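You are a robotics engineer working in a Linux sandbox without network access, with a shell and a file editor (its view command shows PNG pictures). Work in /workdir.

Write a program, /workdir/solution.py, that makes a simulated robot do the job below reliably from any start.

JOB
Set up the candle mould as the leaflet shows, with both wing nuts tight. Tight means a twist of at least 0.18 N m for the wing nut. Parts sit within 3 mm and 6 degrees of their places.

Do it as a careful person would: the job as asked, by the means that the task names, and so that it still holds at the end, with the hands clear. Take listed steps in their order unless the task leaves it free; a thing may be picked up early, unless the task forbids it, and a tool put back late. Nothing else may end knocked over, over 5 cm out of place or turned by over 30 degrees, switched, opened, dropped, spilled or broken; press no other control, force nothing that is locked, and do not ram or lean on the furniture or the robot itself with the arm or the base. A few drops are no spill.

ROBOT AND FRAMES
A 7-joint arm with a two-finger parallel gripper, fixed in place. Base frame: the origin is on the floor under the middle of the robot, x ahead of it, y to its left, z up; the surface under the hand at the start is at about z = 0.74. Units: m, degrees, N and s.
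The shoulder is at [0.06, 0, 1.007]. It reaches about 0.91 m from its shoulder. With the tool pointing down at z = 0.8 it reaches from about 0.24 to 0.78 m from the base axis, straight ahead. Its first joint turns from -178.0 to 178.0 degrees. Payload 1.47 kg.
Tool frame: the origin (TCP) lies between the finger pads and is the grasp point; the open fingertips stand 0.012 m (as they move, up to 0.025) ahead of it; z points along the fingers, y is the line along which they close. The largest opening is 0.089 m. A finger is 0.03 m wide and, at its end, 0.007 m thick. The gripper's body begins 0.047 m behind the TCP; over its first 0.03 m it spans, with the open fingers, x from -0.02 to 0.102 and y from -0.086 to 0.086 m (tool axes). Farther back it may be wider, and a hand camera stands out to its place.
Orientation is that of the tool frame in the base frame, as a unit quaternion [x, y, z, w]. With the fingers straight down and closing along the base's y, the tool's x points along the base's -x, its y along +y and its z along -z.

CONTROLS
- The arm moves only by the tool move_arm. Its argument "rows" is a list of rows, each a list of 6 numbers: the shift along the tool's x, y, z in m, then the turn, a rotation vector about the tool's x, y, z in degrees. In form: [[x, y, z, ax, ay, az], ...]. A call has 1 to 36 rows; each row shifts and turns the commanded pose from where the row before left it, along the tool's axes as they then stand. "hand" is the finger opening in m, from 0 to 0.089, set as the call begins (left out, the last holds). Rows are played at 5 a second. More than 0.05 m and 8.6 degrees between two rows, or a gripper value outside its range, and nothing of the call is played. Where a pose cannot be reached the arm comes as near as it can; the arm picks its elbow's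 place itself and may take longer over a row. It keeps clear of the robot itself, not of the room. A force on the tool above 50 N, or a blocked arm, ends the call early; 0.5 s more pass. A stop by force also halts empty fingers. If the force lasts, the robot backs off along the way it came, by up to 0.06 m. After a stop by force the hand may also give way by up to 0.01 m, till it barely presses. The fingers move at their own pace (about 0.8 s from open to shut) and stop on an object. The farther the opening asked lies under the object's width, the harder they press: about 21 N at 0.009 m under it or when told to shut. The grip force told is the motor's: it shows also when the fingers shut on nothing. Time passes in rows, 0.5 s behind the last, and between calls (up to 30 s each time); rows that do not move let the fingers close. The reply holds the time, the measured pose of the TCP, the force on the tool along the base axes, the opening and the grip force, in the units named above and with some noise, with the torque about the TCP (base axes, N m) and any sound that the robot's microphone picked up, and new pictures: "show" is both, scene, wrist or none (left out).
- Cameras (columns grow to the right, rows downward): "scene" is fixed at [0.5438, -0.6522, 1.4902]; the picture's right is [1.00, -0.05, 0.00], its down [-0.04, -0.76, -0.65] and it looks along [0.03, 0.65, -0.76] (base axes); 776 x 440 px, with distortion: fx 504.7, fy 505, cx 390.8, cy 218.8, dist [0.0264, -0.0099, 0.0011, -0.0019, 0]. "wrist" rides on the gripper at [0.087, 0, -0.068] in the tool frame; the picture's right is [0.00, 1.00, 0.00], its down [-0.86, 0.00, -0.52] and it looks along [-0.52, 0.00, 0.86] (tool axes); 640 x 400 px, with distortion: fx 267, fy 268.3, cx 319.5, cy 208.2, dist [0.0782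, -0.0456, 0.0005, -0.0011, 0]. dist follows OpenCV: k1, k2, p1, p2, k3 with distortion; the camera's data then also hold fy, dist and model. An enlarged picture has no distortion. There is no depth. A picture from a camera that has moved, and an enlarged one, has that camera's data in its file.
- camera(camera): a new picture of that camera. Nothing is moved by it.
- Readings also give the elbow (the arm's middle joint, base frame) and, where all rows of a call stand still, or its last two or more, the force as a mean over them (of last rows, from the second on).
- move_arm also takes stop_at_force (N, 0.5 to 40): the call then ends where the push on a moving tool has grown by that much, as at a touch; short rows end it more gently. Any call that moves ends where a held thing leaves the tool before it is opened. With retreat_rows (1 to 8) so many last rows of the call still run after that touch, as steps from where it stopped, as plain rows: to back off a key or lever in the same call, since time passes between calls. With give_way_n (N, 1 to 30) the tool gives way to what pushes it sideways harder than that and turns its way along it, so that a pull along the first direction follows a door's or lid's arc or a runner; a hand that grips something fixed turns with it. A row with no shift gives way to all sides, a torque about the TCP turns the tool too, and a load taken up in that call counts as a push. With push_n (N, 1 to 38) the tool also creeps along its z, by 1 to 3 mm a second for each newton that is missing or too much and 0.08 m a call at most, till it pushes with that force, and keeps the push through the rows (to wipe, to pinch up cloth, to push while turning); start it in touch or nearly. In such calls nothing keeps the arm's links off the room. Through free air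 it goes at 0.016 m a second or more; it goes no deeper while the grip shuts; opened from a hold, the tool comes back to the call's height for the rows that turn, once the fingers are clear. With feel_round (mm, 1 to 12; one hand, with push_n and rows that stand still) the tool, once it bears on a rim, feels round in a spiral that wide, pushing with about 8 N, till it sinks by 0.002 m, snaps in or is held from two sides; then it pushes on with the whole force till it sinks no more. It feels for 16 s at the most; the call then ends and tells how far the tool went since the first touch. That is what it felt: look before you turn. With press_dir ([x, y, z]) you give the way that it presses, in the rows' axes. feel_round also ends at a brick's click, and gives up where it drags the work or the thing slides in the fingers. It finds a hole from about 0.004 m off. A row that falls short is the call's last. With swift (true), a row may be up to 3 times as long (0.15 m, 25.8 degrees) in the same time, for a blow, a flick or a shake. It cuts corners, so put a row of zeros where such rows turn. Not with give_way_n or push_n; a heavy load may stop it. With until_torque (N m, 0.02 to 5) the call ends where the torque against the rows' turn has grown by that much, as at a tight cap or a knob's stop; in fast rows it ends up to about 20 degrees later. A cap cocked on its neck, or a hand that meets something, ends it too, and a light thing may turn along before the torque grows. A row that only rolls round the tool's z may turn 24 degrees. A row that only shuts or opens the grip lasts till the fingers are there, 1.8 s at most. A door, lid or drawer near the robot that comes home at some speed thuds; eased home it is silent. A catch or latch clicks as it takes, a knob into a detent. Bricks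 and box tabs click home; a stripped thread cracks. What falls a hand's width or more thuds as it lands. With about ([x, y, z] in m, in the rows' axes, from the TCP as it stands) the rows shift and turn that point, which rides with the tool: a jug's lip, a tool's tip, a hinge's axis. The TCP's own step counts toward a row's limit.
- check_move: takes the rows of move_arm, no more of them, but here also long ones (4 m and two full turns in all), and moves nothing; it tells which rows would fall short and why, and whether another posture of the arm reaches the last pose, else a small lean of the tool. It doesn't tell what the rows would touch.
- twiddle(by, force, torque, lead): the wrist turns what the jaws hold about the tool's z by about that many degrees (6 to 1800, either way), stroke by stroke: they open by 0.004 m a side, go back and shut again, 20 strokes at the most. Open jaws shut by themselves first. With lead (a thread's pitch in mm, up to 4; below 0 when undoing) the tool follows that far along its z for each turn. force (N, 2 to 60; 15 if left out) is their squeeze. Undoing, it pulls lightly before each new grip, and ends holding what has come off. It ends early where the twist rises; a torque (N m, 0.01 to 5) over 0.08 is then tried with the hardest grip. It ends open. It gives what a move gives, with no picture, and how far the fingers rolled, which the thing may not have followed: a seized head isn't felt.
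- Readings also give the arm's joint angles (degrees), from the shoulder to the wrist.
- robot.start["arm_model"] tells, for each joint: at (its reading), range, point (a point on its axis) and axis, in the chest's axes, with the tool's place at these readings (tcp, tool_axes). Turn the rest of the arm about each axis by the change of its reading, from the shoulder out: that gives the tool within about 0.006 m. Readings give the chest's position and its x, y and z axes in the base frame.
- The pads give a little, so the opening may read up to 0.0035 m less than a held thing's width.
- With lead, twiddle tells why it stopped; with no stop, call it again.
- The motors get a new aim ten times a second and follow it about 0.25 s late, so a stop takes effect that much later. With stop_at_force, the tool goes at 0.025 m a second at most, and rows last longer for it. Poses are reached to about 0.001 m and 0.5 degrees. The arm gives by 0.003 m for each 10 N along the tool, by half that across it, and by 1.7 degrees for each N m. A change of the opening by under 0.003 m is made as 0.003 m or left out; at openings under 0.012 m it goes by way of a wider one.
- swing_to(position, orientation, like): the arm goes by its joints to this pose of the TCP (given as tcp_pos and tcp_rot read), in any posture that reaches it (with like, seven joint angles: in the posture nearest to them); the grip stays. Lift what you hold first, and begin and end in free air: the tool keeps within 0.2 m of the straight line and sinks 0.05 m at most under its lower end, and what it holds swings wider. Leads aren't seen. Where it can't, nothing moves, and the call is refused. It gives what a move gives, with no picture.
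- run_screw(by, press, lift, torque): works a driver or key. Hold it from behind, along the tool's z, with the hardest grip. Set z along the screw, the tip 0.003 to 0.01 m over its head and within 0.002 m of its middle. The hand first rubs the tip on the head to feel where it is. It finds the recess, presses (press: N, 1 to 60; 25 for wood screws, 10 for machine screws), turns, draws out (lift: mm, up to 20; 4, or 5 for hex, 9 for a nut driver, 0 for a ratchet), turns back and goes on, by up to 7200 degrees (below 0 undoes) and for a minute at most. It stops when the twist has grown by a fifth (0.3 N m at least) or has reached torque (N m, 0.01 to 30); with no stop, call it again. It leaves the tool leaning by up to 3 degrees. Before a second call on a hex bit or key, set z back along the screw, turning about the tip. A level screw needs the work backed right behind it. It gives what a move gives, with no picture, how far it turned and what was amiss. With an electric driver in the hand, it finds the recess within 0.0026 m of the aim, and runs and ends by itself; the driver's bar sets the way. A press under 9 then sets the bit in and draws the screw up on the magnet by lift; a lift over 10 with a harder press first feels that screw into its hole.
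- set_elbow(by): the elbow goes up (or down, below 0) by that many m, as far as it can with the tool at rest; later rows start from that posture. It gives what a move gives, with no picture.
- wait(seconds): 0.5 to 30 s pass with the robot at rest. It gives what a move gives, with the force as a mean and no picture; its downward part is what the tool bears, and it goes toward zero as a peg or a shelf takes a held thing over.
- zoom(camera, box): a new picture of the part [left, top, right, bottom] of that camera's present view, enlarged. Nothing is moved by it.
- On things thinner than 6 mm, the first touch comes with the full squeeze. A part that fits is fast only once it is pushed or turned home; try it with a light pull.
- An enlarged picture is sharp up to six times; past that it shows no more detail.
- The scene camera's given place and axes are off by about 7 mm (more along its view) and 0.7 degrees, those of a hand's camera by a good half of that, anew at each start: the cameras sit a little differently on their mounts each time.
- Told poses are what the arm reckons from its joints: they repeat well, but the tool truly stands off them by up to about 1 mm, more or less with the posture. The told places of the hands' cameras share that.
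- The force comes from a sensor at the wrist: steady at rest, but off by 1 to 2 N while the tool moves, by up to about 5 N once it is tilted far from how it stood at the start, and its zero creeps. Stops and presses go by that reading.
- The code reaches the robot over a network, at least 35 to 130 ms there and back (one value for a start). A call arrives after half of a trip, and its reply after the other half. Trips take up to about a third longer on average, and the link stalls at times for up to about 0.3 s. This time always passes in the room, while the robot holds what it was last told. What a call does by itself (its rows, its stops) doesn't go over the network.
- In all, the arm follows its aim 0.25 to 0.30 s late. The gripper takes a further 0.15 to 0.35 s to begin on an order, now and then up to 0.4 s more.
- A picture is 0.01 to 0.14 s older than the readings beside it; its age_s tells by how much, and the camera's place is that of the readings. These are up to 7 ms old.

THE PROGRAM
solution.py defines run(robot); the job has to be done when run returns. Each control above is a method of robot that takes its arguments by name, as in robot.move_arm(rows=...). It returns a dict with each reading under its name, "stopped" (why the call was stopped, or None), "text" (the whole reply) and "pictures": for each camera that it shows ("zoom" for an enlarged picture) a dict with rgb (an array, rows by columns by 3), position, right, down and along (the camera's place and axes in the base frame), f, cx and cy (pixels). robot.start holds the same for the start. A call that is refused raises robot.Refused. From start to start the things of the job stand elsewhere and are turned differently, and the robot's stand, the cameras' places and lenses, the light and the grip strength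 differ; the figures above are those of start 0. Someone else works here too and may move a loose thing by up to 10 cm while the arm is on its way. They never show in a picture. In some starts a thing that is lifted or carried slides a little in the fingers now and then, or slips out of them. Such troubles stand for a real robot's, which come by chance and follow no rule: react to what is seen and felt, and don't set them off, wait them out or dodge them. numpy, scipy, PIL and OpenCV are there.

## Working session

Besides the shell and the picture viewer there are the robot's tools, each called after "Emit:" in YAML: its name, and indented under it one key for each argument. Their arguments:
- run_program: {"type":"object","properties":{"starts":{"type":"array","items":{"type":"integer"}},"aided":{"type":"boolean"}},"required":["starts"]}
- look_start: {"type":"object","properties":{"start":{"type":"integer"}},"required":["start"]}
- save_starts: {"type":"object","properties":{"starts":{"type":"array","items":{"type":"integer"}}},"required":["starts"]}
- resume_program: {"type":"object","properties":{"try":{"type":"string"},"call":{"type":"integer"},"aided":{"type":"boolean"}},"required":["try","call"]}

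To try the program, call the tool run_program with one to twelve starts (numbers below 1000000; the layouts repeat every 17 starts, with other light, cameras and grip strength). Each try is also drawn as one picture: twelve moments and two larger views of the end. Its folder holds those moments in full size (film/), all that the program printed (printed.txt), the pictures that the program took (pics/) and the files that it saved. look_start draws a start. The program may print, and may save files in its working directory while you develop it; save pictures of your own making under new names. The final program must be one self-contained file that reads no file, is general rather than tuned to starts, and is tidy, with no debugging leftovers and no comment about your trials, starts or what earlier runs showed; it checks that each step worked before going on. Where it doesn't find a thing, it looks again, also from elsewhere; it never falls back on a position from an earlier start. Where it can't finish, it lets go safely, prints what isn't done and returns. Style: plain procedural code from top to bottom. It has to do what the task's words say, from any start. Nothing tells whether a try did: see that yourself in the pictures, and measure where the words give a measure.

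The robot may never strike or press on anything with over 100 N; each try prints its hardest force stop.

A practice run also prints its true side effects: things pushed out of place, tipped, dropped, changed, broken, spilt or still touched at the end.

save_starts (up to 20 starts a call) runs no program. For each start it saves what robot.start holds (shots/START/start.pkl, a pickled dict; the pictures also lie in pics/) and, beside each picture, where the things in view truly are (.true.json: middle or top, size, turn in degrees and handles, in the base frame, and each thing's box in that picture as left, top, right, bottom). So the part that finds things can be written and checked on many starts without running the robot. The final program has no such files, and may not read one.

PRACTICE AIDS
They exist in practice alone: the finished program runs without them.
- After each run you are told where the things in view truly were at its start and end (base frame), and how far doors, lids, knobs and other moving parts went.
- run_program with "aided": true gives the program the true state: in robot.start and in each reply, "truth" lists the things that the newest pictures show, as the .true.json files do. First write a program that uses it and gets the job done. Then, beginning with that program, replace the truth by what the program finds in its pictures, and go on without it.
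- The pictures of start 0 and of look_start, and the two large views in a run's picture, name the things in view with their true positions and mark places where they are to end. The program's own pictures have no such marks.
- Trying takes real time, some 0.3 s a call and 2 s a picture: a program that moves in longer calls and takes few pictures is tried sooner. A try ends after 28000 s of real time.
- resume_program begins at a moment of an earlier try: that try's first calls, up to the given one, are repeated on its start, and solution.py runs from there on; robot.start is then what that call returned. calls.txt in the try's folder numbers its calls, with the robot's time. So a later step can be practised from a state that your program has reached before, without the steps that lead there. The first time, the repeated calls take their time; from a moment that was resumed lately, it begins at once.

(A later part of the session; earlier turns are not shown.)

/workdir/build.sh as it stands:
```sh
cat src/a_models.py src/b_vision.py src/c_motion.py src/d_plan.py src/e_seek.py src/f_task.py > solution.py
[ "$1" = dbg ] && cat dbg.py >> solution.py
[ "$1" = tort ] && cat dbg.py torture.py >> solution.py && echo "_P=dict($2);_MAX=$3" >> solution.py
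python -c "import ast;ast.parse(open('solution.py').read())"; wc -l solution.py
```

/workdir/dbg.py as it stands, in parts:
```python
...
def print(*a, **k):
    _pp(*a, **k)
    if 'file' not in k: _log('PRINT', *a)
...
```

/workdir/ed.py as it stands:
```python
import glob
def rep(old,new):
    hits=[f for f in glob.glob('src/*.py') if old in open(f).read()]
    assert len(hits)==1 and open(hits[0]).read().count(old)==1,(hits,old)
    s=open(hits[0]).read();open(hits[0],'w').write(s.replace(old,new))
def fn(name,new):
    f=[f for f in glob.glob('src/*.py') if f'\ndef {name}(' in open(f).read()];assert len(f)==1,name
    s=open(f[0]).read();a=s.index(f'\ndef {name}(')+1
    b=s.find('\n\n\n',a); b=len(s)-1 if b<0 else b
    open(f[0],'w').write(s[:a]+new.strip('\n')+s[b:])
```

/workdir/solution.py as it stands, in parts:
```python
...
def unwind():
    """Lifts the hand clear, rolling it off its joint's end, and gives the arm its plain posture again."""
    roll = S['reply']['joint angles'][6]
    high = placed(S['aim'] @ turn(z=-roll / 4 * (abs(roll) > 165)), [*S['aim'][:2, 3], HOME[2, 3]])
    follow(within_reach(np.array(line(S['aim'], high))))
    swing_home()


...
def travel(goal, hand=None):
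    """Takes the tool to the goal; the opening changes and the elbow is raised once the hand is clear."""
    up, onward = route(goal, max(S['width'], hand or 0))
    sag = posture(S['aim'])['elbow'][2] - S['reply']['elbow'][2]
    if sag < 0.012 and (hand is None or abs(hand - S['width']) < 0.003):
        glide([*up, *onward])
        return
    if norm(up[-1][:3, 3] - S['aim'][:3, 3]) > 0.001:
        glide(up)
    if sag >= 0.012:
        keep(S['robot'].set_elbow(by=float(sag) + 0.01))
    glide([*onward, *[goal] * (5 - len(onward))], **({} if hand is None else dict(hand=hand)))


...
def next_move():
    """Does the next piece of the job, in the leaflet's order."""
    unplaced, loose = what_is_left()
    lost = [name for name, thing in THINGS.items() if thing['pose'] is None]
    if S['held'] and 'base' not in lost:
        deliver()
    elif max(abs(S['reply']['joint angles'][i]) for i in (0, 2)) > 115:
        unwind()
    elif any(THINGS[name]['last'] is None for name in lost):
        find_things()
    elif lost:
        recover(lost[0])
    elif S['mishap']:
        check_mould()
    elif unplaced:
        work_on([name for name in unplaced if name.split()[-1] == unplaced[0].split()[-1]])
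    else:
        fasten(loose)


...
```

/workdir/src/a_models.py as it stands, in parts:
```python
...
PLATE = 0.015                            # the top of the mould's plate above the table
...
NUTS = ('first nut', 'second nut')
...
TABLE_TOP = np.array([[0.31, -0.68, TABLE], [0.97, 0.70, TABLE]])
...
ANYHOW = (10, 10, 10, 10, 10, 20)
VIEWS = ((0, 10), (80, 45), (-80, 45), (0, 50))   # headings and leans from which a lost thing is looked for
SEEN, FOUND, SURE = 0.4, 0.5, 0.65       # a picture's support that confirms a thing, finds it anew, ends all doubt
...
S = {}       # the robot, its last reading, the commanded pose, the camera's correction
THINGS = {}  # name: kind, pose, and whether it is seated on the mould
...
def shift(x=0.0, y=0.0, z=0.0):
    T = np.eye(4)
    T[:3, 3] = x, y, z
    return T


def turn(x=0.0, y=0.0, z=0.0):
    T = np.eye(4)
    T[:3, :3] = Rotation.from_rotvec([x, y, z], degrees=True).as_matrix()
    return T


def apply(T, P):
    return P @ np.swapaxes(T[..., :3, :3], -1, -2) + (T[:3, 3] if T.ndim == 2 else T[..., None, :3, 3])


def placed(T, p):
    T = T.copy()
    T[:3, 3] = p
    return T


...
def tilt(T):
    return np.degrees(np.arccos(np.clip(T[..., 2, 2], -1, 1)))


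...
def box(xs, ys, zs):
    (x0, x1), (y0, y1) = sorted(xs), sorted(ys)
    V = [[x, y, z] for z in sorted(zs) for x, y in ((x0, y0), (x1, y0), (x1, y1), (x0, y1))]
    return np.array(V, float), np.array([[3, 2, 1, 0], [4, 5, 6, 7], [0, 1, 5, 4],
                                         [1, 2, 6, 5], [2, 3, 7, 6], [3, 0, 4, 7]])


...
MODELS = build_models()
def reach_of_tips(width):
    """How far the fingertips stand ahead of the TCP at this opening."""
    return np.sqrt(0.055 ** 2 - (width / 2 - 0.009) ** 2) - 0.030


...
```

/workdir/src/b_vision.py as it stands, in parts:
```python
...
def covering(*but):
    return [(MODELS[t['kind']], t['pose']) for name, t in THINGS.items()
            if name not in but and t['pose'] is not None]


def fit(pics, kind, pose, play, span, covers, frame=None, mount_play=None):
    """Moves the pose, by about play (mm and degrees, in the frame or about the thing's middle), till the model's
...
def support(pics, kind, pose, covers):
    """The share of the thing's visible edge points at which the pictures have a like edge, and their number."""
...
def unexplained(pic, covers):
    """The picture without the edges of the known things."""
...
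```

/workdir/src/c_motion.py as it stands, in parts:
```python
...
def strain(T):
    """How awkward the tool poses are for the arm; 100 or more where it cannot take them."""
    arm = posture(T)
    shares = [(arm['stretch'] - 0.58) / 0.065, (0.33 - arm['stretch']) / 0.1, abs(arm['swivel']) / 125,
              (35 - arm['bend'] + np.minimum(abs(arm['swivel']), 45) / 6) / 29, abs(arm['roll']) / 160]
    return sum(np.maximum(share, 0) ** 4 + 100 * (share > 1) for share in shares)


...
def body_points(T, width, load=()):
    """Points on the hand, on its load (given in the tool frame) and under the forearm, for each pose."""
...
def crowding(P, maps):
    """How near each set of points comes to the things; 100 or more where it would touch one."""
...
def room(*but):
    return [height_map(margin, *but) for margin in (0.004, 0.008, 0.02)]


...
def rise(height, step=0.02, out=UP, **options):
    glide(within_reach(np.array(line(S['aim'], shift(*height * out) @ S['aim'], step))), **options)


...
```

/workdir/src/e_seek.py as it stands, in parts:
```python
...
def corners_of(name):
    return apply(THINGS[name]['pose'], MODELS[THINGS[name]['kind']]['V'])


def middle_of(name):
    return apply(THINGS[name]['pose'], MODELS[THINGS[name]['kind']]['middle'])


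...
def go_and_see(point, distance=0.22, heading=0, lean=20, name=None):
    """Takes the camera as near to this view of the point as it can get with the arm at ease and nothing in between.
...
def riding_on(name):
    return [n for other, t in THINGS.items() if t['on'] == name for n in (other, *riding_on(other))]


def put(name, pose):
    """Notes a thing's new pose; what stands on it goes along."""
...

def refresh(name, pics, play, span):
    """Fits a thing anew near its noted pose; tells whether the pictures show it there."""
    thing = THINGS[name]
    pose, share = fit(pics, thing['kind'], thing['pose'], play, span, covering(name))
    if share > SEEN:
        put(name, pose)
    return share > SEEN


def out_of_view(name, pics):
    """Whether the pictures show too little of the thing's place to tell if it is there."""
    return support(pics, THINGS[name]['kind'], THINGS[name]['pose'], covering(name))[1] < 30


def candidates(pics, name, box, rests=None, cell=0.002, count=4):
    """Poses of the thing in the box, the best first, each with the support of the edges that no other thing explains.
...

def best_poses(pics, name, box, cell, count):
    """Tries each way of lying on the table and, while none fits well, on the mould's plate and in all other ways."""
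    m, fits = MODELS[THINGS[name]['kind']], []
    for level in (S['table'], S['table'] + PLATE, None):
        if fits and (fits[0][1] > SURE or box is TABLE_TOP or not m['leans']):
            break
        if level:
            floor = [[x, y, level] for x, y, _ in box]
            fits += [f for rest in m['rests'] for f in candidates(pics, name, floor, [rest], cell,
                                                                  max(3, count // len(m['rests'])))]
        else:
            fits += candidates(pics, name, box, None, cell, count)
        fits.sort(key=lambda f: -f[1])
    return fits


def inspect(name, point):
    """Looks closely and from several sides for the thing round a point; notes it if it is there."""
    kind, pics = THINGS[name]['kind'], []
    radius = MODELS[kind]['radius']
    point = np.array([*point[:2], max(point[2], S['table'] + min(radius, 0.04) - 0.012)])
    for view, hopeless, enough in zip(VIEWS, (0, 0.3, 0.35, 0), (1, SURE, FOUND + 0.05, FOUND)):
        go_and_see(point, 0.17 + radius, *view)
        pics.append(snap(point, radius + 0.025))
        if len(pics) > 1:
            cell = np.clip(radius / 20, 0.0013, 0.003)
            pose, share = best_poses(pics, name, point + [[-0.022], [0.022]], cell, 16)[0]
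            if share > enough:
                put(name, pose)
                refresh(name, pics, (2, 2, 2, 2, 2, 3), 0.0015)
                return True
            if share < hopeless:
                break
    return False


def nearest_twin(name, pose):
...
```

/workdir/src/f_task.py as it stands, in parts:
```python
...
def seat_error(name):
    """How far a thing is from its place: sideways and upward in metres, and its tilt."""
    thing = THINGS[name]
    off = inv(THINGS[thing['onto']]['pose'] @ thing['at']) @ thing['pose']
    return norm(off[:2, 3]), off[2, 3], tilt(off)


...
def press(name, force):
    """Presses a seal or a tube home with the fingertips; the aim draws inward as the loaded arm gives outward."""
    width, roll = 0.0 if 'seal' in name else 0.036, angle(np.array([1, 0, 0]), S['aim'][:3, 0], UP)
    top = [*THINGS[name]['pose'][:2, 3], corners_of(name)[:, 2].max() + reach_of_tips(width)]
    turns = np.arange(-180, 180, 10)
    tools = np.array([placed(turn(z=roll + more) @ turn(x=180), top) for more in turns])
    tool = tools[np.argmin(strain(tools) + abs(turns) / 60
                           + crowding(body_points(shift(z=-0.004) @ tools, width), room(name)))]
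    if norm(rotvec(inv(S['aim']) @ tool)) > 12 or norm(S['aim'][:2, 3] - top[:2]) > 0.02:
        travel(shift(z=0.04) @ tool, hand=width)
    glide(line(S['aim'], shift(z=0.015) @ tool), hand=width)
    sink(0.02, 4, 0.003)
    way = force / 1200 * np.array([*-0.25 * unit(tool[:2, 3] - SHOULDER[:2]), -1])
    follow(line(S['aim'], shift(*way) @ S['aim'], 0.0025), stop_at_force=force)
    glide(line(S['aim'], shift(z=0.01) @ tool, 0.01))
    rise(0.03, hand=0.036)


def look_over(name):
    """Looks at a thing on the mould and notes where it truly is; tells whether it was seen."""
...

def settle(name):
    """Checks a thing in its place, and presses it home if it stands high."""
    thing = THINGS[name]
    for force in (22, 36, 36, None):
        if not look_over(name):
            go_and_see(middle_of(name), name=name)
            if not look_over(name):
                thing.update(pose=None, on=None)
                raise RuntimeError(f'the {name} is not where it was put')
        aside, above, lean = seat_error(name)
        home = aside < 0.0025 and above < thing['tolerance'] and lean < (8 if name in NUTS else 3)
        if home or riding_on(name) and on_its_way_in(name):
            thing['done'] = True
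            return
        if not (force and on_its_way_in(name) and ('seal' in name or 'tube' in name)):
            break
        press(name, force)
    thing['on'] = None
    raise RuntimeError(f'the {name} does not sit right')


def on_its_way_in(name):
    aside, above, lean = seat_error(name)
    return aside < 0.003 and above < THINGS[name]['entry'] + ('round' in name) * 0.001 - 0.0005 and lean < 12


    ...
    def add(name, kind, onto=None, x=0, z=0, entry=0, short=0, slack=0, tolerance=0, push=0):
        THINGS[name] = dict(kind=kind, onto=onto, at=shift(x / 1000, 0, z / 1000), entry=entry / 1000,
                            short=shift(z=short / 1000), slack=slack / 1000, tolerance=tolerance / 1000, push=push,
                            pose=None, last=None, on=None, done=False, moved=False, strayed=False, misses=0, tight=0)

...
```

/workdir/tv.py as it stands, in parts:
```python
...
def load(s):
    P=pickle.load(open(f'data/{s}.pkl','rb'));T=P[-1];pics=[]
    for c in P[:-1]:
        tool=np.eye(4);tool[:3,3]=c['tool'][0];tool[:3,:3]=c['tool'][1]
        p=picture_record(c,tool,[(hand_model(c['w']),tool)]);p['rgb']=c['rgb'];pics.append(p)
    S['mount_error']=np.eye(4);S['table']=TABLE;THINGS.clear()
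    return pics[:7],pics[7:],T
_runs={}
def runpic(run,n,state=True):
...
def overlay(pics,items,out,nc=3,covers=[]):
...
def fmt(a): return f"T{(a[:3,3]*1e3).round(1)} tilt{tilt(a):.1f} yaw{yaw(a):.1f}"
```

```bash
cd /workdir && cat > e6.py <<'E'
from ed import *
fn('refresh','''
def refresh(name, pics, play, span):
    """Fits a thing anew near its noted pose and, while in doubt, from a little to each side of it.
    Tells whether the pictures show it there."""
    thing, fits = THINGS[name], []
    for x, y in ((0, 0), (0.002, 0), (-0.002, 0), (0, 0.002), (0, -0.002)):
        pose, share = fit(pics, thing['kind'], shift(x, y) @ thing['pose'], play, span, covering(name))
        fits.append((pose, share - 0.06 * bool(x or y)))
        if fits[-1][1] > SURE + 0.05:
            break
    pose, share = max(fits, key=lambda f: f[1])
    if share > SEEN:
        put(name, pose)
    return share > SEEN
''')
rep('''            if share < hopeless:
                break
''','''            if share < hopeless:
                break
            if share > SEEN:
                point = apply(pose, MODELS[kind]['middle'])
''')
E
python3 e6.py; cat > t12.py <<'E'
import sys,re
from tv import *
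import tv
for run in sys.argv[1:]:
    tv._runs.clear(); seen=set(); n_low=0
    for mm in re.finditer(r'refresh (base|\S+ seal|\S+ pin|\S+ tube|bridge) pic(\d+) share (\S+)',open(f'runs/{run}/log.txt').read()):
        name,n,s=mm[1],int(mm[2]),float(mm[3])
        if s>0.7 or (name,n) in seen or n>(70 if '175' in run else 999): continue
        seen.add((name,n)); p=runpic(run,n); t=THINGS[name]
        if t['pose'] is None: continue
        play,span=((1,1,.4,.05,.05,.3),.002) if name=='base' or S['held'] else ((.7,.7,3,2,2,2),.005)
        p0=t['pose'].copy(); q,s0=fit([p],t['kind'],p0,play,span,covering(name)); ok=refresh(name,[p],play,span); q1=t['pose']; n_low+=1
        s1=support([p],t['kind'],q1,covering(name))[0]
        if ok and abs(q1-q).max()>1e-6: print(run,name,n,'%.2f -> %.2f'%(s0,s1),((q-p0)[:3,3]*1e3).round(1),((q1-p0)[:3,3]*1e3).round(1),'tilt %.1f %.1f'%(tilt(q),tilt(q1)))
    print(run,n_low,'doubtful',flush=True)
E
export OMP_NUM_THREADS=1 OPENBLAS_NUM_THREADS=1; (python3 t12.py 032_start175 031_start162 031_start163 031_start164 > /tmp/a.txt 2>&1 & python3 t12.py 031_start167 031_start168 031_start169 031_start166 > /tmp/b.txt 2>&1; wait); cat /tmp/a.txt /tmp/b.txt
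```

```text
032_start175 base 40 0.53 -> 0.71 [ 0.   0.1 -0.2] [ 0.   2.8 -0.2] tilt 0.4 0.4
032_start175 base 42 0.56 -> 0.80 [-0.2 -0.2  0.1] [-0.2  2.5 -0. ] tilt 0.4 0.3
032_start175 base 43 0.61 -> 0.79 [-0.3 -0.8  0.3] [-0.4  2.3  0. ] tilt 0.4 0.4
032_start175 base 45 0.41 -> 0.83 [ 0.1 -0.2  0.1] [2.4 1.6 0.4] tilt 0.4 0.4
032_start175 base 46 0.33 -> 0.80 [ 0.2 -0.2  0.2] [2.6 1.6 0.4] tilt 0.4 0.4
032_start175 base 53 0.44 -> 0.78 [ 2.3 -0.5  0.2] [ 2.8 -0.8 -0.8] tilt 0.2 0.2
032_start175 square seal 59 0.29 -> 0.52 [ 0.   0.5 -0.1] [-0.  -2.9  0. ] tilt 0.9 0.9
032_start175 square seal 60 0.42 -> 0.75 [0.7 0.3 0.1] [ 0.7 -2.8 -0. ] tilt 0.9 0.9
032_start175 square seal 62 0.54 -> 0.75 [ 0.1 -0.1  0.5] [-0.1 -2.5  0.3] tilt 0.5 1.2
032_start175 square pin 62 0.44 -> 0.92 [ 0.4 -3.9  0.2] [-0.3 -2.9 -1. ] tilt 3.8 0.2
032_start175 square seal 65 0.49 -> 0.70 [-0.  -0.4 13.4] [-2.  -0.8  1.5] tilt 3.5 1.0
032_start175 21 doubtful
031_start162 six-sided seal 58 0.61 -> 0.63 [0.3 0.2 0.9] [ 0.  -2.5 -3.1] tilt 0.3 0.9
031_start162 round seal 70 0.44 -> 0.51 [ 0.2 -0.3 -0. ] [ 0.1 -1.9 -0. ] tilt 0.1 0.1
031_start162 base 103 0.46 -> 0.68 [-0.5 -0.2  0. ] [ 0.7  0.3 -0.1] tilt 0.1 0.1
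031_start162 base 104 0.50 -> 0.67 [ 0.7  0.2 -0. ] [ 2.  -0.4 -0. ] tilt 0.1 0.1
031_start162 base 109 0.58 -> 0.68 [-0.2  0.1 -0. ] [-0.3  0.2  0. ] tilt 0.1 0.1
031_start162 base 116 0.51 -> 0.57 [ 0.1  0.6 -0. ] [1.3 0.8 0.1] tilt 0.1 0.1
031_start162 30 doubtful
031_start163 square seal 58 0.68 -> 0.44 [-0.1  0.1 -0. ] [ 0.   2.4 -2.7] tilt 0.4 1.4
031_start163 31 doubtful
031_start164 14 doubtful
031_start167 base 95 0.38 -> 0.65 [ 0.1 -0.3 -0. ] [ 1.3 -1.1  0.1] tilt 0.2 0.2
031_start167 28 doubtful
031_start168 base 111 0.55 -> 0.65 [ 0.3  0.  -0.1] [ 0.2 -0.2 -0.1] tilt 0.0 0.0
031_start168 base 114 0.39 -> 0.33 [ 0.3 -0.2 -0.1] [ 1.4  0.4 -0.1] tilt 0.0 0.0
031_start168 39 doubtful
031_start169 base 131 0.65 -> 0.72 [-0.3 -0.4  0.1] [-0.3 -0.5  0.1] tilt 0.0 0.0
031_start169 base 133 0.69 -> 0.77 [ 0.   0.  -0.1] [-0.1 -0.1 -0. ] tilt 0.0 0.0
031_start169 25 doubtful
031_start166 six-sided seal 58 0.58 -> 0.44 [-0.1 -0.1 -0.6] [ 0.  -2.7 -4.1] tilt 0.1 0.7
031_start166 20 doubtful
```

```bash
cd /workdir && python3 - <<'E'
from ed import *
rep("share - 0.06 * bool(x or y)","share - 0.1 * bool(x or y)")
E
cat > t13.py <<'E'
from tv import *
run='032_start175'; name='square seal'
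for ns in ((72,73,74,75),(79,80),(79,80,81)):
    pics=[runpic(run,n) for n in ns]
    thing=THINGS[name]; kind=thing['kind']; covers=covering(name)
    seat=THINGS['base']['pose']@thing['at']
    U=[unexplained(p,covers) for p in pics]
    pose,share=fit(U,kind,seat,ANYHOW,0.004,covers)
    print(ns,fmt(THINGS['base']['pose']),fmt(THINGS['square pin']['pose']),'| unexpl %.2f'%share,fmt(pose),'in view %.2f'%(support(U,kind,pose,covers)[1]/support(U,kind,pose,[])[1]),'plain %.2f'%fit(pics,kind,seat,ANYHOW,0.004,covers)[1])
    for p,s in best_poses(pics,name,np.array([.602,-.049,.768])+[[-.022],[.022]],0.0017,16)[:3]: print('   %.2f'%s,fmt(p))
overlay(pics,[(kind,pose),('base',THINGS['base']['pose'])],'/tmp/m.png',covers=covers+[(MODELS[kind],pose)])
E
python3 t13.py
```

```text
(72, 73, 74, 75) T[602.8 -47.6 740.1] tilt0.2 yaw-89.9 T[604.1 -49.9 769.6] tilt3.8 yaw30.2 | unexpl 0.41 T[602.1 -49.3 756.3] tilt2.9 yaw-89.4 in view 0.85 plain 0.67
   0.38 T[603.7 -52.4 768. ] tilt137.9 yaw90.0
   0.33 T[606.5 -44.3 788. ] tilt166.2 yaw-179.6
   0.29 T[605.  -51.1 783.4] tilt165.9 yaw90.5
(79, 80) T[602.8 -47.6 740.1] tilt0.2 yaw-89.9 T[604.1 -49.9 769.6] tilt3.8 yaw30.2 | unexpl 0.36 T[603.8 -49.1 758.8] tilt3.1 yaw-89.9 in view 0.83 plain 0.63
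   0.37 T[603.8 -49.1 758.8] tilt3.1 yaw90.1
   0.36 T[603.8 -49.1 758.8] tilt3.2 yaw-89.9
   0.29 T[603.8 -41.6 778.7] tilt163.9 yaw-175.0
(79, 80, 81) T[602.8 -47.6 740.1] tilt0.2 yaw-89.9 T[604.1 -49.9 769.6] tilt3.8 yaw30.2 | unexpl 0.29 T[603.8 -47.5 758.6] tilt4.5 yaw-89.9 in view 0.87 plain 0.51
   0.29 T[600.7 -44.9 771.9] tilt164.6 yaw89.0
   0.28 T[601.6 -48.  772.4] tilt171.5 yaw0.3
   0.27 T[605.  -44.3 774.8] tilt164.0 yaw-91.9
```

```bash
cd /workdir && cat > t14.py <<'E'
import sys,re
from tv import *
import tv
from collections import defaultdict
res=defaultdict(list)
for run in sys.argv[1:]:
    tv._runs.clear(); L=open(f'runs/{run}/log.txt').read()
    ns=sorted({int(n) for n in re.findall(r'refresh \S+(?: \S+)? pic(\d+) share.*\n.*look_over',L)})
    for n in [9,10]+ns:
        p=runpic(run,n)
        if n<13: runpic(run,19)
        S['held']=None
        for name,t in THINGS.items():
            if not t['onto'] or t['on']==t['onto'] or (t['onto']!='base' and not THINGS[t['onto']]['done']): continue
            if name in NUTS and not THINGS['bridge']['done']: continue
            old=t['pose'],t['last']; seat=THINGS[t['onto']]['pose']@t['at']; t['pose']=t['last']=seat
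            if support([p],t['kind'],seat,covering(name))[1]>60:
                play=(0.7,0.7,3,2,2,10 if name in NUTS else 2)
                refresh(name,[p],play,0.005); res[name.split()[-1]].append(round(support([p],t['kind'],t['pose'],covering(name))[0],2))
            t['pose'],t['last']=old
for k,v in res.items(): print(k,len(v),sorted(map(float,v))[-6:])
E
export OMP_NUM_THREADS=1 OPENBLAS_NUM_THREADS=1; (python3 t14.py 031_start162 031_start163 031_start164 031_start165 > /tmp/a.txt 2>&1 & python3 t14.py 031_start167 031_start168 031_start169 031_start166 > /tmp/b.txt 2>&1; wait); cat /tmp/a.txt /tmp/b.txt
```

```text
seal 38 [0.43, 0.44, 0.44, 0.45, 0.49, 0.5]
bridge 46 [0.3, 0.32, 0.56, 0.57, 0.57, 0.78]
pin 17 [0.09, 0.09, 0.11, 0.11, 0.15, 0.22]
tube 43 [0.35, 0.41, 0.45, 0.48, 0.49, 0.51]
seal 39 [0.44, 0.46, 0.51, 0.52, 0.71, 0.81]
bridge 45 [0.33, 0.35, 0.36, 0.4, 0.56, 0.57]
pin 14 [0.11, 0.13, 0.17, 0.18, 0.21, 0.28]
tube 42 [0.33, 0.43, 0.47, 0.47, 0.49, 0.5]
```

```bash
cd /workdir && cat > e7.py <<'E'
from ed import *
fn('best_poses','''
def best_poses(pics, name, box, cell, count):
    """Tries each way of lying on the table and, while none fits well, on the mould's plate and in all other ways.
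    A seal is also tried in its seat, where the rim's edges would mask its own."""
    thing, m, fits = THINGS[name], MODELS[THINGS[name]['kind']], []
    for level in (S['table'], S['table'] + PLATE, None):
        if fits and (fits[0][1] > SURE or box is TABLE_TOP or not m['leans']):
            break
        if level:
            floor, each = [[x, y, level] for x, y, _ in box], max(3, count // len(m['rests']))
            fits += [f for rest in m['rests'] for f in candidates(pics, name, floor, [rest], cell, each)]
        else:
            fits += candidates(pics, name, box, None, cell, count)
        fits.sort(key=lambda f: -f[1])
    if 'seal' in name and THINGS['base']['pose'] is not None:
        seat = THINGS['base']['pose'] @ thing['at']
        if (box[0] < seat[:3, 3])[:2].all() and (seat[:3, 3] < box[1])[:2].all():
            fits.append(fit(pics, thing['kind'], seat, (1, 1, 3, 3, 3, 3), 0.004, covering(name)))
    return sorted(fits, key=lambda f: -f[1])
''')
fn('settle','''
def settle(name):
    """Checks a thing in its place, and presses it home if it stands high. A fault has to show from three sides."""
    thing, views = THINGS[name], list(VIEWS[:2])
    forces = [22, 36, 36] if 'seal' in name or 'tube' in name else []
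    while True:
        seen = look_over(name)
        if seen and on_its_way_in(name):
            _, above, lean = seat_error(name)
            if above < thing['tolerance'] and lean < (8 if name in NUTS else 3) or held_down(name):
                thing['done'] = True
                return
            if forces and press(name, forces.pop(0)):
                continue
        if not views:
            thing.update(pose=thing['pose'] if seen else None, on=None)
            raise RuntimeError(f'the {name} does not sit right')
        go_and_see(middle_of(name), 0.22, *views.pop(), name=name)


def held_down(name):
    """Whether a later part keeps the fingers off this seal or tube; the nuts then press it home."""
    return bool(riding_on(name)) or 'tube' in name and THINGS['bridge']['on'] == 'base'
''')
rep("return aside < 0.003 and above <","return aside < 0.004 and above <")
rep('''    """Presses a seal or a tube home with the fingertips; the aim draws inward as the loaded arm gives outward."""''',
'''    """Presses a seal or a tube home with the fingertips; the aim draws inward as the loaded arm gives outward.
    Tells whether there was room for it."""''')
rep('''    tool = tools[np.argmin(strain(tools) + abs(turns) / 60
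                           + crowding(body_points(shift(z=-0.004) @ tools, width), room(name)))]
''','''    cost = strain(tools) + abs(turns) / 60 + crowding(body_points(shift(z=-0.004) @ tools, width), room(name))
    tool = tools[np.argmin(cost)]
    if cost.min() >= 100:
        return False
''')
rep('''    rise(0.03, hand=0.036)
''','''    rise(0.03, hand=0.036)
    return True
''')
E
python3 e7.py; cat > t15.py <<'E'
# would the guard in press() ever block a press that the logged runs made?
import sys,re,glob,os
from tv import *
import tv
from collections import defaultdict
res=defaultdict(list)
for d in sorted(glob.glob('runs/03[12]_start*')+glob.glob('runs/029_start*')):
    tv._runs.clear(); L=open(d+'/log.txt').read()
    for n,name in re.findall(r'pic(\d+) share.*\n.*look_over.*\n.*> press (\S+ \S+)',L):
        R=tv._runs.setdefault(d[5:],None) or pickle.load(open(d+'/pics.pkl','rb')); tv._runs[d[5:]]=R
        runpic(d[5:],int(n))
        width=0.0 if 'seal' in name else 0.036
        top = [*THINGS[name]['pose'][:2, 3], corners_of(name)[:, 2].max() + reach_of_tips(width)]
        tools = np.array([placed(turn(z=more) @ turn(x=180), top) for more in range(-180,180,10)])
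        res[name.split()[-1]].append(round(float((strain(tools)+crowding(body_points(shift(z=-0.004) @ tools, width), room(name))).min()),1))
for k,v in res.items(): print(k,len(v),sorted(v)[-12:])
E
python3 t15.py; python3 t13.py
```

```text
seal 73 [1.4, 1.4, 1.4, 1.4, 1.4, 1.4, 1.5, 1.5, 1.5, 1.5, 1.5, 3.3]
tube 2 [1.4, 1.4]
(72, 73, 74, 75) T[602.8 -47.6 740.1] tilt0.2 yaw-89.9 T[604.1 -49.9 769.6] tilt3.8 yaw30.2 | unexpl 0.41 T[602.1 -49.3 756.3] tilt2.9 yaw-89.4 in view 0.85 plain 0.67
   0.67 T[602.3 -48.8 756.4] tilt1.6 yaw-89.5
   0.38 T[603.7 -52.4 768. ] tilt137.9 yaw90.0
   0.33 T[606.5 -44.3 788. ] tilt166.2 yaw-179.6
(79, 80) T[602.8 -47.6 740.1] tilt0.2 yaw-89.9 T[604.1 -49.9 769.6] tilt3.8 yaw30.2 | unexpl 0.36 T[603.8 -49.1 758.8] tilt3.1 yaw-89.9 in view 0.83 plain 0.63
   0.63 T[603.8 -49.  758.8] tilt3.1 yaw-89.9
   0.37 T[603.8 -49.1 758.8] tilt3.1 yaw90.1
   0.36 T[603.8 -49.1 758.8] tilt3.2 yaw-89.9
(79, 80, 81) T[602.8 -47.6 740.1] tilt0.2 yaw-89.9 T[604.1 -49.9 769.6] tilt3.8 yaw30.2 | unexpl 0.29 T[603.8 -47.5 758.6] tilt4.5 yaw-89.9 in view 0.87 plain 0.51
   0.47 T[603.8 -47.1 758.6] tilt3.7 yaw-89.9
   0.29 T[600.7 -44.9 771.9] tilt164.6 yaw89.0
   0.28 T[601.6 -48.  772.4] tilt171.5 yaw0.3
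```

```bash
cd /workdir && export OMP_NUM_THREADS=1 OPENBLAS_NUM_THREADS=1; (timeout 500 python3 hs.py src seal 0/2 > /tmp/a.txt 2>&1 & timeout 500 python3 hs.py src seal 1/2 > /tmp/b.txt 2>&1; wait); cat /tmp/a.txt /tmp/b.txt | cut -c5- ; grep -B7 -A2 "steps farther" runs/032_start170/log.txt | cut -c1-220; grep -c . runs/032_start170/calls.txt; grep -n -i "refus" runs/032_start170/calls.txt | cut -c1-600
```

```text
start150 round seal 24 z752 good 0.75 bad 0.13  1s
start152 six-sided seal 35 z782 good 0.40 bad 0.24  16s
start152 six-sided seal 46 z763 good 0.76 bad 0.00  1s
start153 round seal 24 z752 good 0.67 bad 0.09  1s
start154 six-sided seal 39 z753 good 0.67 bad 0.12  1s
start157 six-sided seal 32 z765 good 0.66 bad 0.27  15s
start157 six-sided seal 41 z767 good 0.58 bad 0.30  15s
start159 six-sided seal 30 z752 good 0.73 bad 0.19  1s
start161 square seal 44 z752 good 0.68 bad 0.23  1s
start164 round seal 24 z752 good 0.85 bad 0.32  1s
start164 six-sided seal 35 z764 good 0.48 bad 0.21  15s
start164 six-sided seal 46 z753 good 0.73 bad 0.14  1s
start164 round seal 59 z753 good 0.76 bad 0.10  1s
start167 square seal 18 z753 good 0.65 bad 0.25  33s
start169 round seal 25 z751 good 0.68 bad 0.29  1s
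start169 round seal 34 z751 good 0.82 bad 0.11  1s
start173 round seal 30 z753 good 0.77 bad 0.15  1s
start174 six-sided seal 33 z763 good 0.68 bad 0.27  15s
start174 six-sided seal 42 z762 good 0.72 bad 0.23  15s
start174 six-sided seal 51 z763 good 0.73 bad 0.13  1s
start174 six-sided seal 58 z753 good 0.67 bad 0.12  1s
start175 square seal 25 z745 good 0.63 bad 0.31  30s
start175 square seal 32 z753 good 0.67 bad 0.23  30s
start176 six-sided seal 36 z752 good 0.37 bad 0.31  14s
 309  617.2    refresh bridge pic96 share 0.85 d[ 0.3  0.1 -0. ] r[ 0. -0.  0.] T[811.8  22.7 739.4] tilt0.0 yaw79.7
 309  617.2    refresh bridge pic96 share 0.85 d[ 0. -0. -0.] r[ 0. -0.  0.] T[811.8  22.7 739.4] tilt0.0 yaw79.7
 311  620.5    < sink 0.0300 6 0.0050 [   0.    0. 1000.] = False z769.8 err[ 0.5  0.2 -0.4] F[0.0, 0.0, -0.3] w0.0357 g0.0 J[5, 66, -5, 48, 3, 55, -78]
 312  622.1    < set_hand 0.0080 = None z770.2 err[ 0.6  0.2 -0. ] F[0.4, -0.5, -0.1] w0.0209 g27.4 J[5, 66, -5, 48, 3, 55, -78]
 313  624.2  < pick = True 
 313  624.2  > set_down T[401.3 379.  739.4] tilt0.0 yaw48.0
 314  624.2    !! stopped in row 6: the held thing left the tool; the commanded pose is now the measured one ['stopped in row 6: the held thing left the tool; the commanded pose is now the measured one']
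 316  628.0  PRINT trying again: row 1 steps farther than a row can; nothing moved
 316  628.0  > set_down T[401.3 379.  739.4] tilt0.0 yaw48.0
 317  632.7  PRINT trying again: the bridge slipped out of the fingers
542
```

```bash
cd /workdir && cat torture.py; sed -n 312,318p runs/032_start170/calls.txt | cut -c1-200; for r in 174 176; do grep -A1 -B2 "out of reach" runs/032_start$r/log.txt | grep -v "refresh\|measure" | cut -c1-210 | head -24; done
```

```text
# ================= practice only: opens the hand on the way, to exercise the recovery
_gl = glide; _dropped = {}; _rng = [None]
def glide(path, **o):
    h = S['held']
    if _rng[0] is None: _rng[0] = np.random.default_rng(int(abs(S['lens']['f']) * 1e4) % 100000)
    if h and len(path) > 8 and not h.get('rolled'):
        h['rolled'] = True
        if _rng[0].random() < _P.get(h['name'].split()[-1], 0) and sum(_dropped.values()) < _MAX and _dropped.get(h['name'], 0) < 1 + (h['name'] in NUTS) and h['grip']['use'] != 'spare':
            _dropped[h['name']] = _dropped.get(h['name'], 0) + 1
            k = int(_rng[0].integers(len(path) // 2, len(path) - 3))
            follow(list(path[:k])); follow(list(path[k:k + 4]), hand=min(0.088, S['width'] + 0.012))
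            _log('TORTURE', h['name'], k, len(path), _fmt(S['tool']))
            follow([S['aim']] * 2, hand=h['grip']['shut']); check_grip()
            path = path[k + 3:]
    return _gl(path, **o)
def fasten(names):
    for n in names: THINGS[n]['tight'] = 2
312 622.1 s move_arm
313 624.2 s move_arm
314 626.4 s move_arm
315 628.0 s wait
316 632.7 s move_arm
317 635.1 s move_arm
318 635.2 s zoom
 201  454.2      < inspect six-sided seal [ 444.6 -239.8  752.3] = True pic63 share 0.84 d[ 0.  -0.1  0.4] r[ 0.  -0.2  0. ] T[ 444.6 -240.1  740.3] tilt0.2 yaw7.4 -> T[ 444.6 -240.1  740.3] tilt0.2 yaw7.4 TRUE
 203  456.6  elbow {'by': 0.08838869874490739} [67.9, -15.5, -128.6, 118.7, 32.0, 70.9, -124.1] [0.0568, -0.117, 1.2811]
 203  456.6  !! None ['out of reach, approached as far as the arm can: row 1']
 204  461.1  < travel T[593.3 -89.9 972.7] tilt135.0 yaw85.3 = None z973.6 err[-0.   0.9  0.8] F[0.4, 0.7, 0.5] w0.0408 g0.0 J[110, -36, -123, 92, 14, 76, -106]
--
 312  667.3      < travel T[406.9 157.3 921.8] tilt135.0 yaw-76.9 = None z921.8 err[-0.2 -0.1  0. ] F[-0.6, 0.1, 0.7] w0.0208 g0.0 J[119, 99, -104, 124, 47, 90, 65]
 314  667.3      elbow {'by': 0.33286721653338003} [119.0, 99.3, -104.6, 124.4, 47.2, 90.6, 65.8] [-0.037, 0.2791, 0.973]
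 314  667.3      !! None ['out of reach, approached as far as the arm can: row 1']
 315  668.5      !! None ["out of reach, approached as far as the arm can: row 2 (row 2: the arm would meet the robot's body; short by 0.006 m and 2.0 degrees)"]
 315  670.0      > unwind
 317  675.7  PRINT trying again: the arm was stopped on its way: out of reach, approached as far as the arm can
 317  675.7  > recover six-sided pin
--
 357  766.7  > pick square tube {'width': 0.046, 'cost': 0.024, 'total': 0.127}final>seat
 359  770.6    elbow {'by': 0.18929787209266102} [85.5, 48.0, -78.1, 121.9, 167.7, -6.6, -108.3] [0.129, 0.22, 1.195]
 359  770.6    !! None ['out of reach, approached as far as the arm can: row 1']
 360  775.5    < travel T[405.1 252.1 863. ] tilt175.0 yaw10.7 = None z863.7 err[-0.1  0.5  0.6] F[-0.8, -0.1, -0.3] w0.0616 g0.1 J[23, 23, 19, 104, 166, -49, -141]
--
 365  782.4  > insert square tube T[ 0.  0. 16.] tilt0.0 yaw90.0
 366  782.4    elbow {'by': 0.060635376171769055} [17.2, 26.5, 27.7, 105.7, 160.1, -47.8, -135.4] [0.2171, 0.074, 1.2489]
 366  782.4    !! None ['out of reach, approached as far as the arm can: row 1']
 368  786.5    !! None ['out of reach, approached as far as the arm can: row 3 (row 3: joint 6, 7 at its end (1 is at the shoulder); short by 0.014 m and 3.0 degrees)']
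 368  787.7    TORTURE square tube 11 22 T[503.2  59.  857.9] tilt176.5 yaw58.5
--
 233  472.1    > seek square pin
 235  473.5      elbow {'by': 0.03184049067244742} [77.7, 14.0, -61.9, 127.9, 52.9, 41.2, 42.3] [0.125, 0.083, 1.285]
 235  473.5      !! None ['out of reach, approached as far as the arm can: row 1']
 236  477.9      < travel T[519.7 186.8 973.2] tilt170.0 yaw22.1 = None z973.3 err[0.7 0.  0.1] F[0.6, 0.6, 0.3] w0.0209 g0.1 J[84, -4, -61, 121, -5, 50, 4]
--
 376  777.2      < inspect six-sided tube [774.7 245.4 762.8] = True pic116 share 0.78 d[ 0.   0.  -0.3] r[-0.4 -0.2  0. ] T[808.4 267.1 762.5] tilt90.0 yaw-57.7 -> T[808.4 267.1 762.5] tilt90.0 yaw-57.7 TRUE [
 378  779.4  elbow {'by': 0.0270371405818337} [-21.7, 29.3, 34.8, 104.1, 41.0, 24.9, -82.5] [0.239, -0.039, 1.241]
 378  779.4  !! None ['out of reach, approached as far as the arm can: row 1']
 379  782.4  < travel T[524.3  85.1 972.7] tilt135.0 yaw55.2 = None z972.6 err[ 0.2 -0.3 -0.1] F[0.9, 0.4, 0.2] w0.0337 g0.0 J[-39, -14, 35, 138, 68, 49, -104]
--
 395  814.6    < set_hand 0.0691 = None z816.8 err[-0.1  0.1  0. ] F[1.4, 0.1, 1.0] w0.0693 g0.2 J[-174, -73, 119, 64, 78, 130, 19]
 396  816.0  > unwind
 397  816.0    !! None ['out of reach, approached as far as the arm can: row 6 (row 6: joint 1 at its end (1 is at the shoulder); short by 0.011 m and 0.0 degrees)']
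 398  822.0  > pick six-sided tube {'width': 0.046, 'cost': 0.021, 'total': 0.06}final>seat
--
 466  976.6  > set_down T[567.2 -53.3 739.9] tilt0.0 yaw-156.0
 467  976.6    elbow {'by': 0.0452805083472465} [-48.6, 38.1, 38.8, 128.1, -27.7, -10.3, -19.5] [0.225, -0.138, 1.2121]
 467  976.6    !! None ['out of reach, approached as far as the arm can: row 1']
--
 493 1039.5  > set_down T[567.2 -53.3 739.9] tilt0.0 yaw-6.0
 495 1041.2    elbow {'by': 0.030014949816722362} [-42.0, 19.4, 45.7, 122.4, -63.5, 34.8, -92.6] [0.1832, -0.0601, 1.2708]
 495 1041.2    !! None ['out of reach, approached as far as the arm can: row 1']
 496 1046.1    < travel T[566.5 -60.6 798.7] tilt119.9 yaw83.8 = None z799.2 err[ 0.5 -0.3  0.4] F[1.2, 0.6, 0.4] w0.0528 g27.6 J[-79, 68, 63, 104, -1, 58, -108]
--
```

```bash
cd /workdir && python3 - <<'E'
import re,glob,numpy as np
tot=0;rows=[]
for d in sorted(glob.glob('runs/02[89]_start*')+glob.glob('runs/03[12]_start*')):
    try: L=open(d+'/log.txt').read()
    except: continue
    for m in re.finditer(r'^ *(\d+) .*< travel .*J\[(.*)\]',L,re.M):
        J=np.array(eval('['+m[2]+']')); tot+=1
        if abs(J[0])>100 or abs(J[2])>100 or J[5]<0 or abs(J[4])>130: rows.append((d[5:8]+d[-4:],m[1],J.tolist()))
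print(tot,len(rows))
for r in rows[:70]: print(*r)
E
```

```text
4465 327
028t146 18 [5, -21, 1, 163, 3, -2, -2]
028t147 18 [0, -21, 0, 163, 1, -2, -1]
028t147 476 [44, -39, -103, 113, 5, 68, -106]
028t147 479 [115, -14, -149, 128, -10, 39, 4]
028t147 485 [82, -37, -136, 118, 27, 54, -39]
028t147 505 [116, -13, -151, 128, -10, 39, 10]
028t147 511 [80, -35, -134, 123, 31, 49, -39]
028t147 556 [116, -14, -151, 128, -10, 39, 21]
028t147 562 [85, -43, -136, 109, 16, 63, -38]
028t147 579 [43, -41, -101, 114, 3, 68, -104]
028t147 582 [115, -13, -149, 129, -10, 38, -1]
028t147 588 [87, -38, -140, 114, 25, 59, -41]
028t147 605 [45, -39, -104, 113, 6, 68, -107]
028t147 608 [114, -14, -149, 128, -11, 39, 4]
028t147 614 [80, -38, -134, 119, 25, 53, -38]
028t147 634 [114, -14, -148, 128, -11, 39, 11]
028t147 640 [76, -37, -131, 123, 29, 47, -37]
028t147 660 [116, -14, -150, 128, -10, 39, 16]
028t147 666 [75, -34, -130, 128, 36, 43, -38]
028t147 686 [115, -14, -150, 128, -11, 40, 23]
028t147 692 [84, -43, -135, 110, 16, 62, -37]
028t147 709 [42, -42, -101, 114, 3, 67, -104]
028t147 712 [115, -13, -149, 129, -10, 39, 0]
028t147 718 [86, -38, -139, 114, 25, 59, -40]
028t147 787 [115, -14, -149, 128, -11, 40, 17]
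028t147 793 [74, -35, -128, 128, 35, 42, -37]
028t147 813 [118, -14, -152, 128, -10, 40, 22]
028t147 819 [83, -44, -133, 110, 14, 62, -36]
028t148 18 [17, -14, 4, 157, 8, -3, -6]
028t148 181 [109, -33, -101, 124, -3, 52, -95]
028t148 185 [151, -6, -123, 122, -9, 33, 6]
028t148 285 [112, 44, -54, 117, -12, 53, 27]
028t148 295 [103, 16, -27, 112, -34, 76, 129]
028t148 297 [110, -15, -25, 151, -66, 65, 131]
028t148 299 [115, -36, -63, 128, -38, 64, 29]
028t148 311 [107, 35, -47, 124, -32, 47, 38]
028t148 318 [122, -38, -105, 114, 6, 67, -108]
028t148 336 [107, 31, -69, 126, 40, 48, -39]
028t148 343 [109, 49, -53, 111, -7, 60, 30]
028t148 353 [101, 15, -25, 113, -34, 76, 129]
028t148 355 [104, -15, -19, 151, -65, 64, 130]
028t148 357 [112, -35, -61, 129, -37, 62, 28]
028t148 360 [118, -37, -104, 114, 8, 68, -108]
028t148 392 [107, 52, -54, 106, -2, 65, 30]
028t148 401 [102, 15, -25, 113, -34, 76, 129]
028t148 403 [104, -15, -19, 151, -65, 64, 130]
028t148 405 [112, -35, -61, 129, -37, 62, 28]
028t148 417 [112, 46, -54, 116, -11, 54, 29]
028t148 427 [102, 15, -26, 113, -34, 76, 129]
028t148 429 [105, -15, -20, 151, -65, 64, 131]
028t148 431 [113, -34, -62, 129, -37, 62, 28]
028t148 443 [109, 35, -48, 125, -31, 46, 37]
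028t148 450 [120, -42, -102, 115, 2, 66, -105]
028t148 468 [106, 30, -67, 126, 38, 48, -38]
028t148 475 [113, 53, -58, 111, -1, 59, 26]
028t148 484 [101, 15, -25, 113, -34, 76, 129]
028t148 486 [104, -15, -19, 151, -65, 64, 130]
028t148 488 [111, -33, -61, 129, -35, 62, 27]
028t148 491 [118, -39, -102, 114, 5, 68, -106]
028t148 579 [68, -67, -104, 122, -26, 54, -89]
028t148 582 [136, -13, -148, 129, -11, 39, -9]
028t148 588 [136, -17, -148, 129, -14, 36, 34]
028t148 604 [69, -65, -105, 122, -24, 53, -90]
028t148 607 [137, -13, -149, 129, -10, 39, 31]
028t148 613 [134, -17, -147, 130, -13, 35, 44]
028t148 629 [70, -65, -105, 122, -24, 53, -90]
028t148 632 [136, -13, -148, 129, -10, 39, 41]
028t148 638 [134, -17, -147, 130, -14, 35, 55]
028t148 654 [69, -65, -104, 122, -24, 53, -89]
028t148 657 [139, -12, -151, 129, -10, 39, 50]
```

```bash
cd /workdir && cat > e8.py <<'E'
from ed import *
rep('''    elif max(abs(S['reply']['joint angles'][i]) for i in (0, 2)) > 115:
        unwind()
''','')
rep('''    """Takes the tool to the goal; the opening changes and the elbow is raised once the hand is clear."""
''','''    """Takes the tool to the goal; the opening changes and the elbow is raised once the hand is clear.
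    An arm that has drifted toward the ends of its joints is unwound first."""
    if (np.abs(S['reply']['joint angles'])[[0, 2, 4]] > [120, 120, 140]).any():
        unwind()
''')
E
python3 e8.py && sed -i 's/^            path = path\[k + 3:\]/            path = [*line(S["aim"], path[k + 3]), *path[k + 4:]]/' torture.py && cat t7.py | head -40 && sh build.sh tort "seal=.25,pin=.3,tube=.35,bridge=.5,nut=.4" 4 && python3 -c "import ast;ast.parse(open('solution.py').read())" && export OMP_NUM_THREADS=1 OPENBLAS_NUM_THREADS=1 && timeout 400 python3 t7.py 102 103 2>&1 | tail -8
```

```text
# dry run of planning and routes on a fake robot
exec(open('tv.py').read())
from PIL import Image, ImageDraw
class Fake:
    Refused=ZeroDivisionError
    def __init__(s): s.T=HOME.copy();s.w=0.08;s.rows=0;s.trace=[]
    def rep(s): return dict(tcp_pos=s.T[:3,3].tolist(),tcp_rot=Rotation.from_matrix(s.T[:3,:3]).as_quat(),gripper_width=s.w,stopped=None,elbow=posture(s.T)['elbow'],torque=[0,0,0],**{'joint angles':[0]*7})
    def move_arm(s,rows,hand=None,**k):
        assert 1<=len(rows)<=36
        if hand is not None: s.w=hand if not(s.grab and hand<s.grab) else s.grab
        for r in rows:
            assert norm(r[:3])<=0.05 and (norm(r[3:])<=8.6 or norm(r[:5])<1e-3),r
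            s.T=s.T@shift(*r[:3])@turn(*r[3:]);s.rows+=1
            s.trace.append((s.T,S['held'] and S['held']['name']))
        return s.rep()
def setup(s):
    TH=pickle.load(open(f'data/{s}.things','rb'));T=pickle.load(open(f'data/{s}.pkl','rb'))[-1]
    list_things();S.update(table=TABLE,held=None,mishap=False)
    for k,t in TH.items():
        if k in THINGS: t['pose'][2,3]=TABLE;put(k,t['pose'])
    for i,sh in enumerate(SIDES): put(f'{sh} pin',THINGS['block']['pose']@shift(0.05*(i-1),0,0.004));THINGS[f'{sh} pin']['on']='block'
    for k,t in zip(NUTS,[t for t in T if 'nut' in t['name']]): put(k,shift(*t['centre'][:2],TABLE)@turn(z=t['yaw'])@MODELS['nut']['rests'][0])
sight=lambda n:True;snap=lambda *a:None;measure_load=lambda p:True;refresh=lambda *a:True;centre_on_stud=lambda *a:None
def sink(d,f,st=0,o=0):
    if f==6: follow(line(S['aim'],shift(z=-d)@S['aim']))
    elif S['held']: follow(line(S['aim'],shift(z=-d+(0.003 if f==4 else 0.032))@S['aim']))
    return False
def seek(n,*a):
    T=THINGS[n]['last'];out.append(f'tip{tilt(T):.0f}')
    T=placed(turn(z=yaw(T)),[*T[:2,3],TABLE]) if tilt(T)<40 else placed(T@turn(z=17),T[:3,3])
    THINGS[n].update(pose=T,last=T,moved=False,strayed=True)
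_pick=pick
def pick(n,p):
    R.grab=p['width'];R.w=max(R.w,0)
    if p['total']>5.5 or 'seat' not in p: out.append(f"{n[:2]}{n[-2:]} {p['cost']:.1f}/{p['total']:.1f}"+('' if 'seat' in p else ' MOVE'))
    return _pick(n,p)
if __name__=='__main__':
  ims=[]
  for s in map(int,sys.argv[1:]):
    setup(s);t0=time.time();out=[];R=Fake();R.grab=0;S['robot']=R;keep(R.rep());S['aim']=S['tool']
1796 solution.py
0 19 931 strained: set() robe 1.8/3.2 MOVE | brge 2.0/2.1 MOVE
1 17 890 strained: set() brge 1.0/1.0 MOVE | seut 6.5/8.9 MOVE | tip30
```

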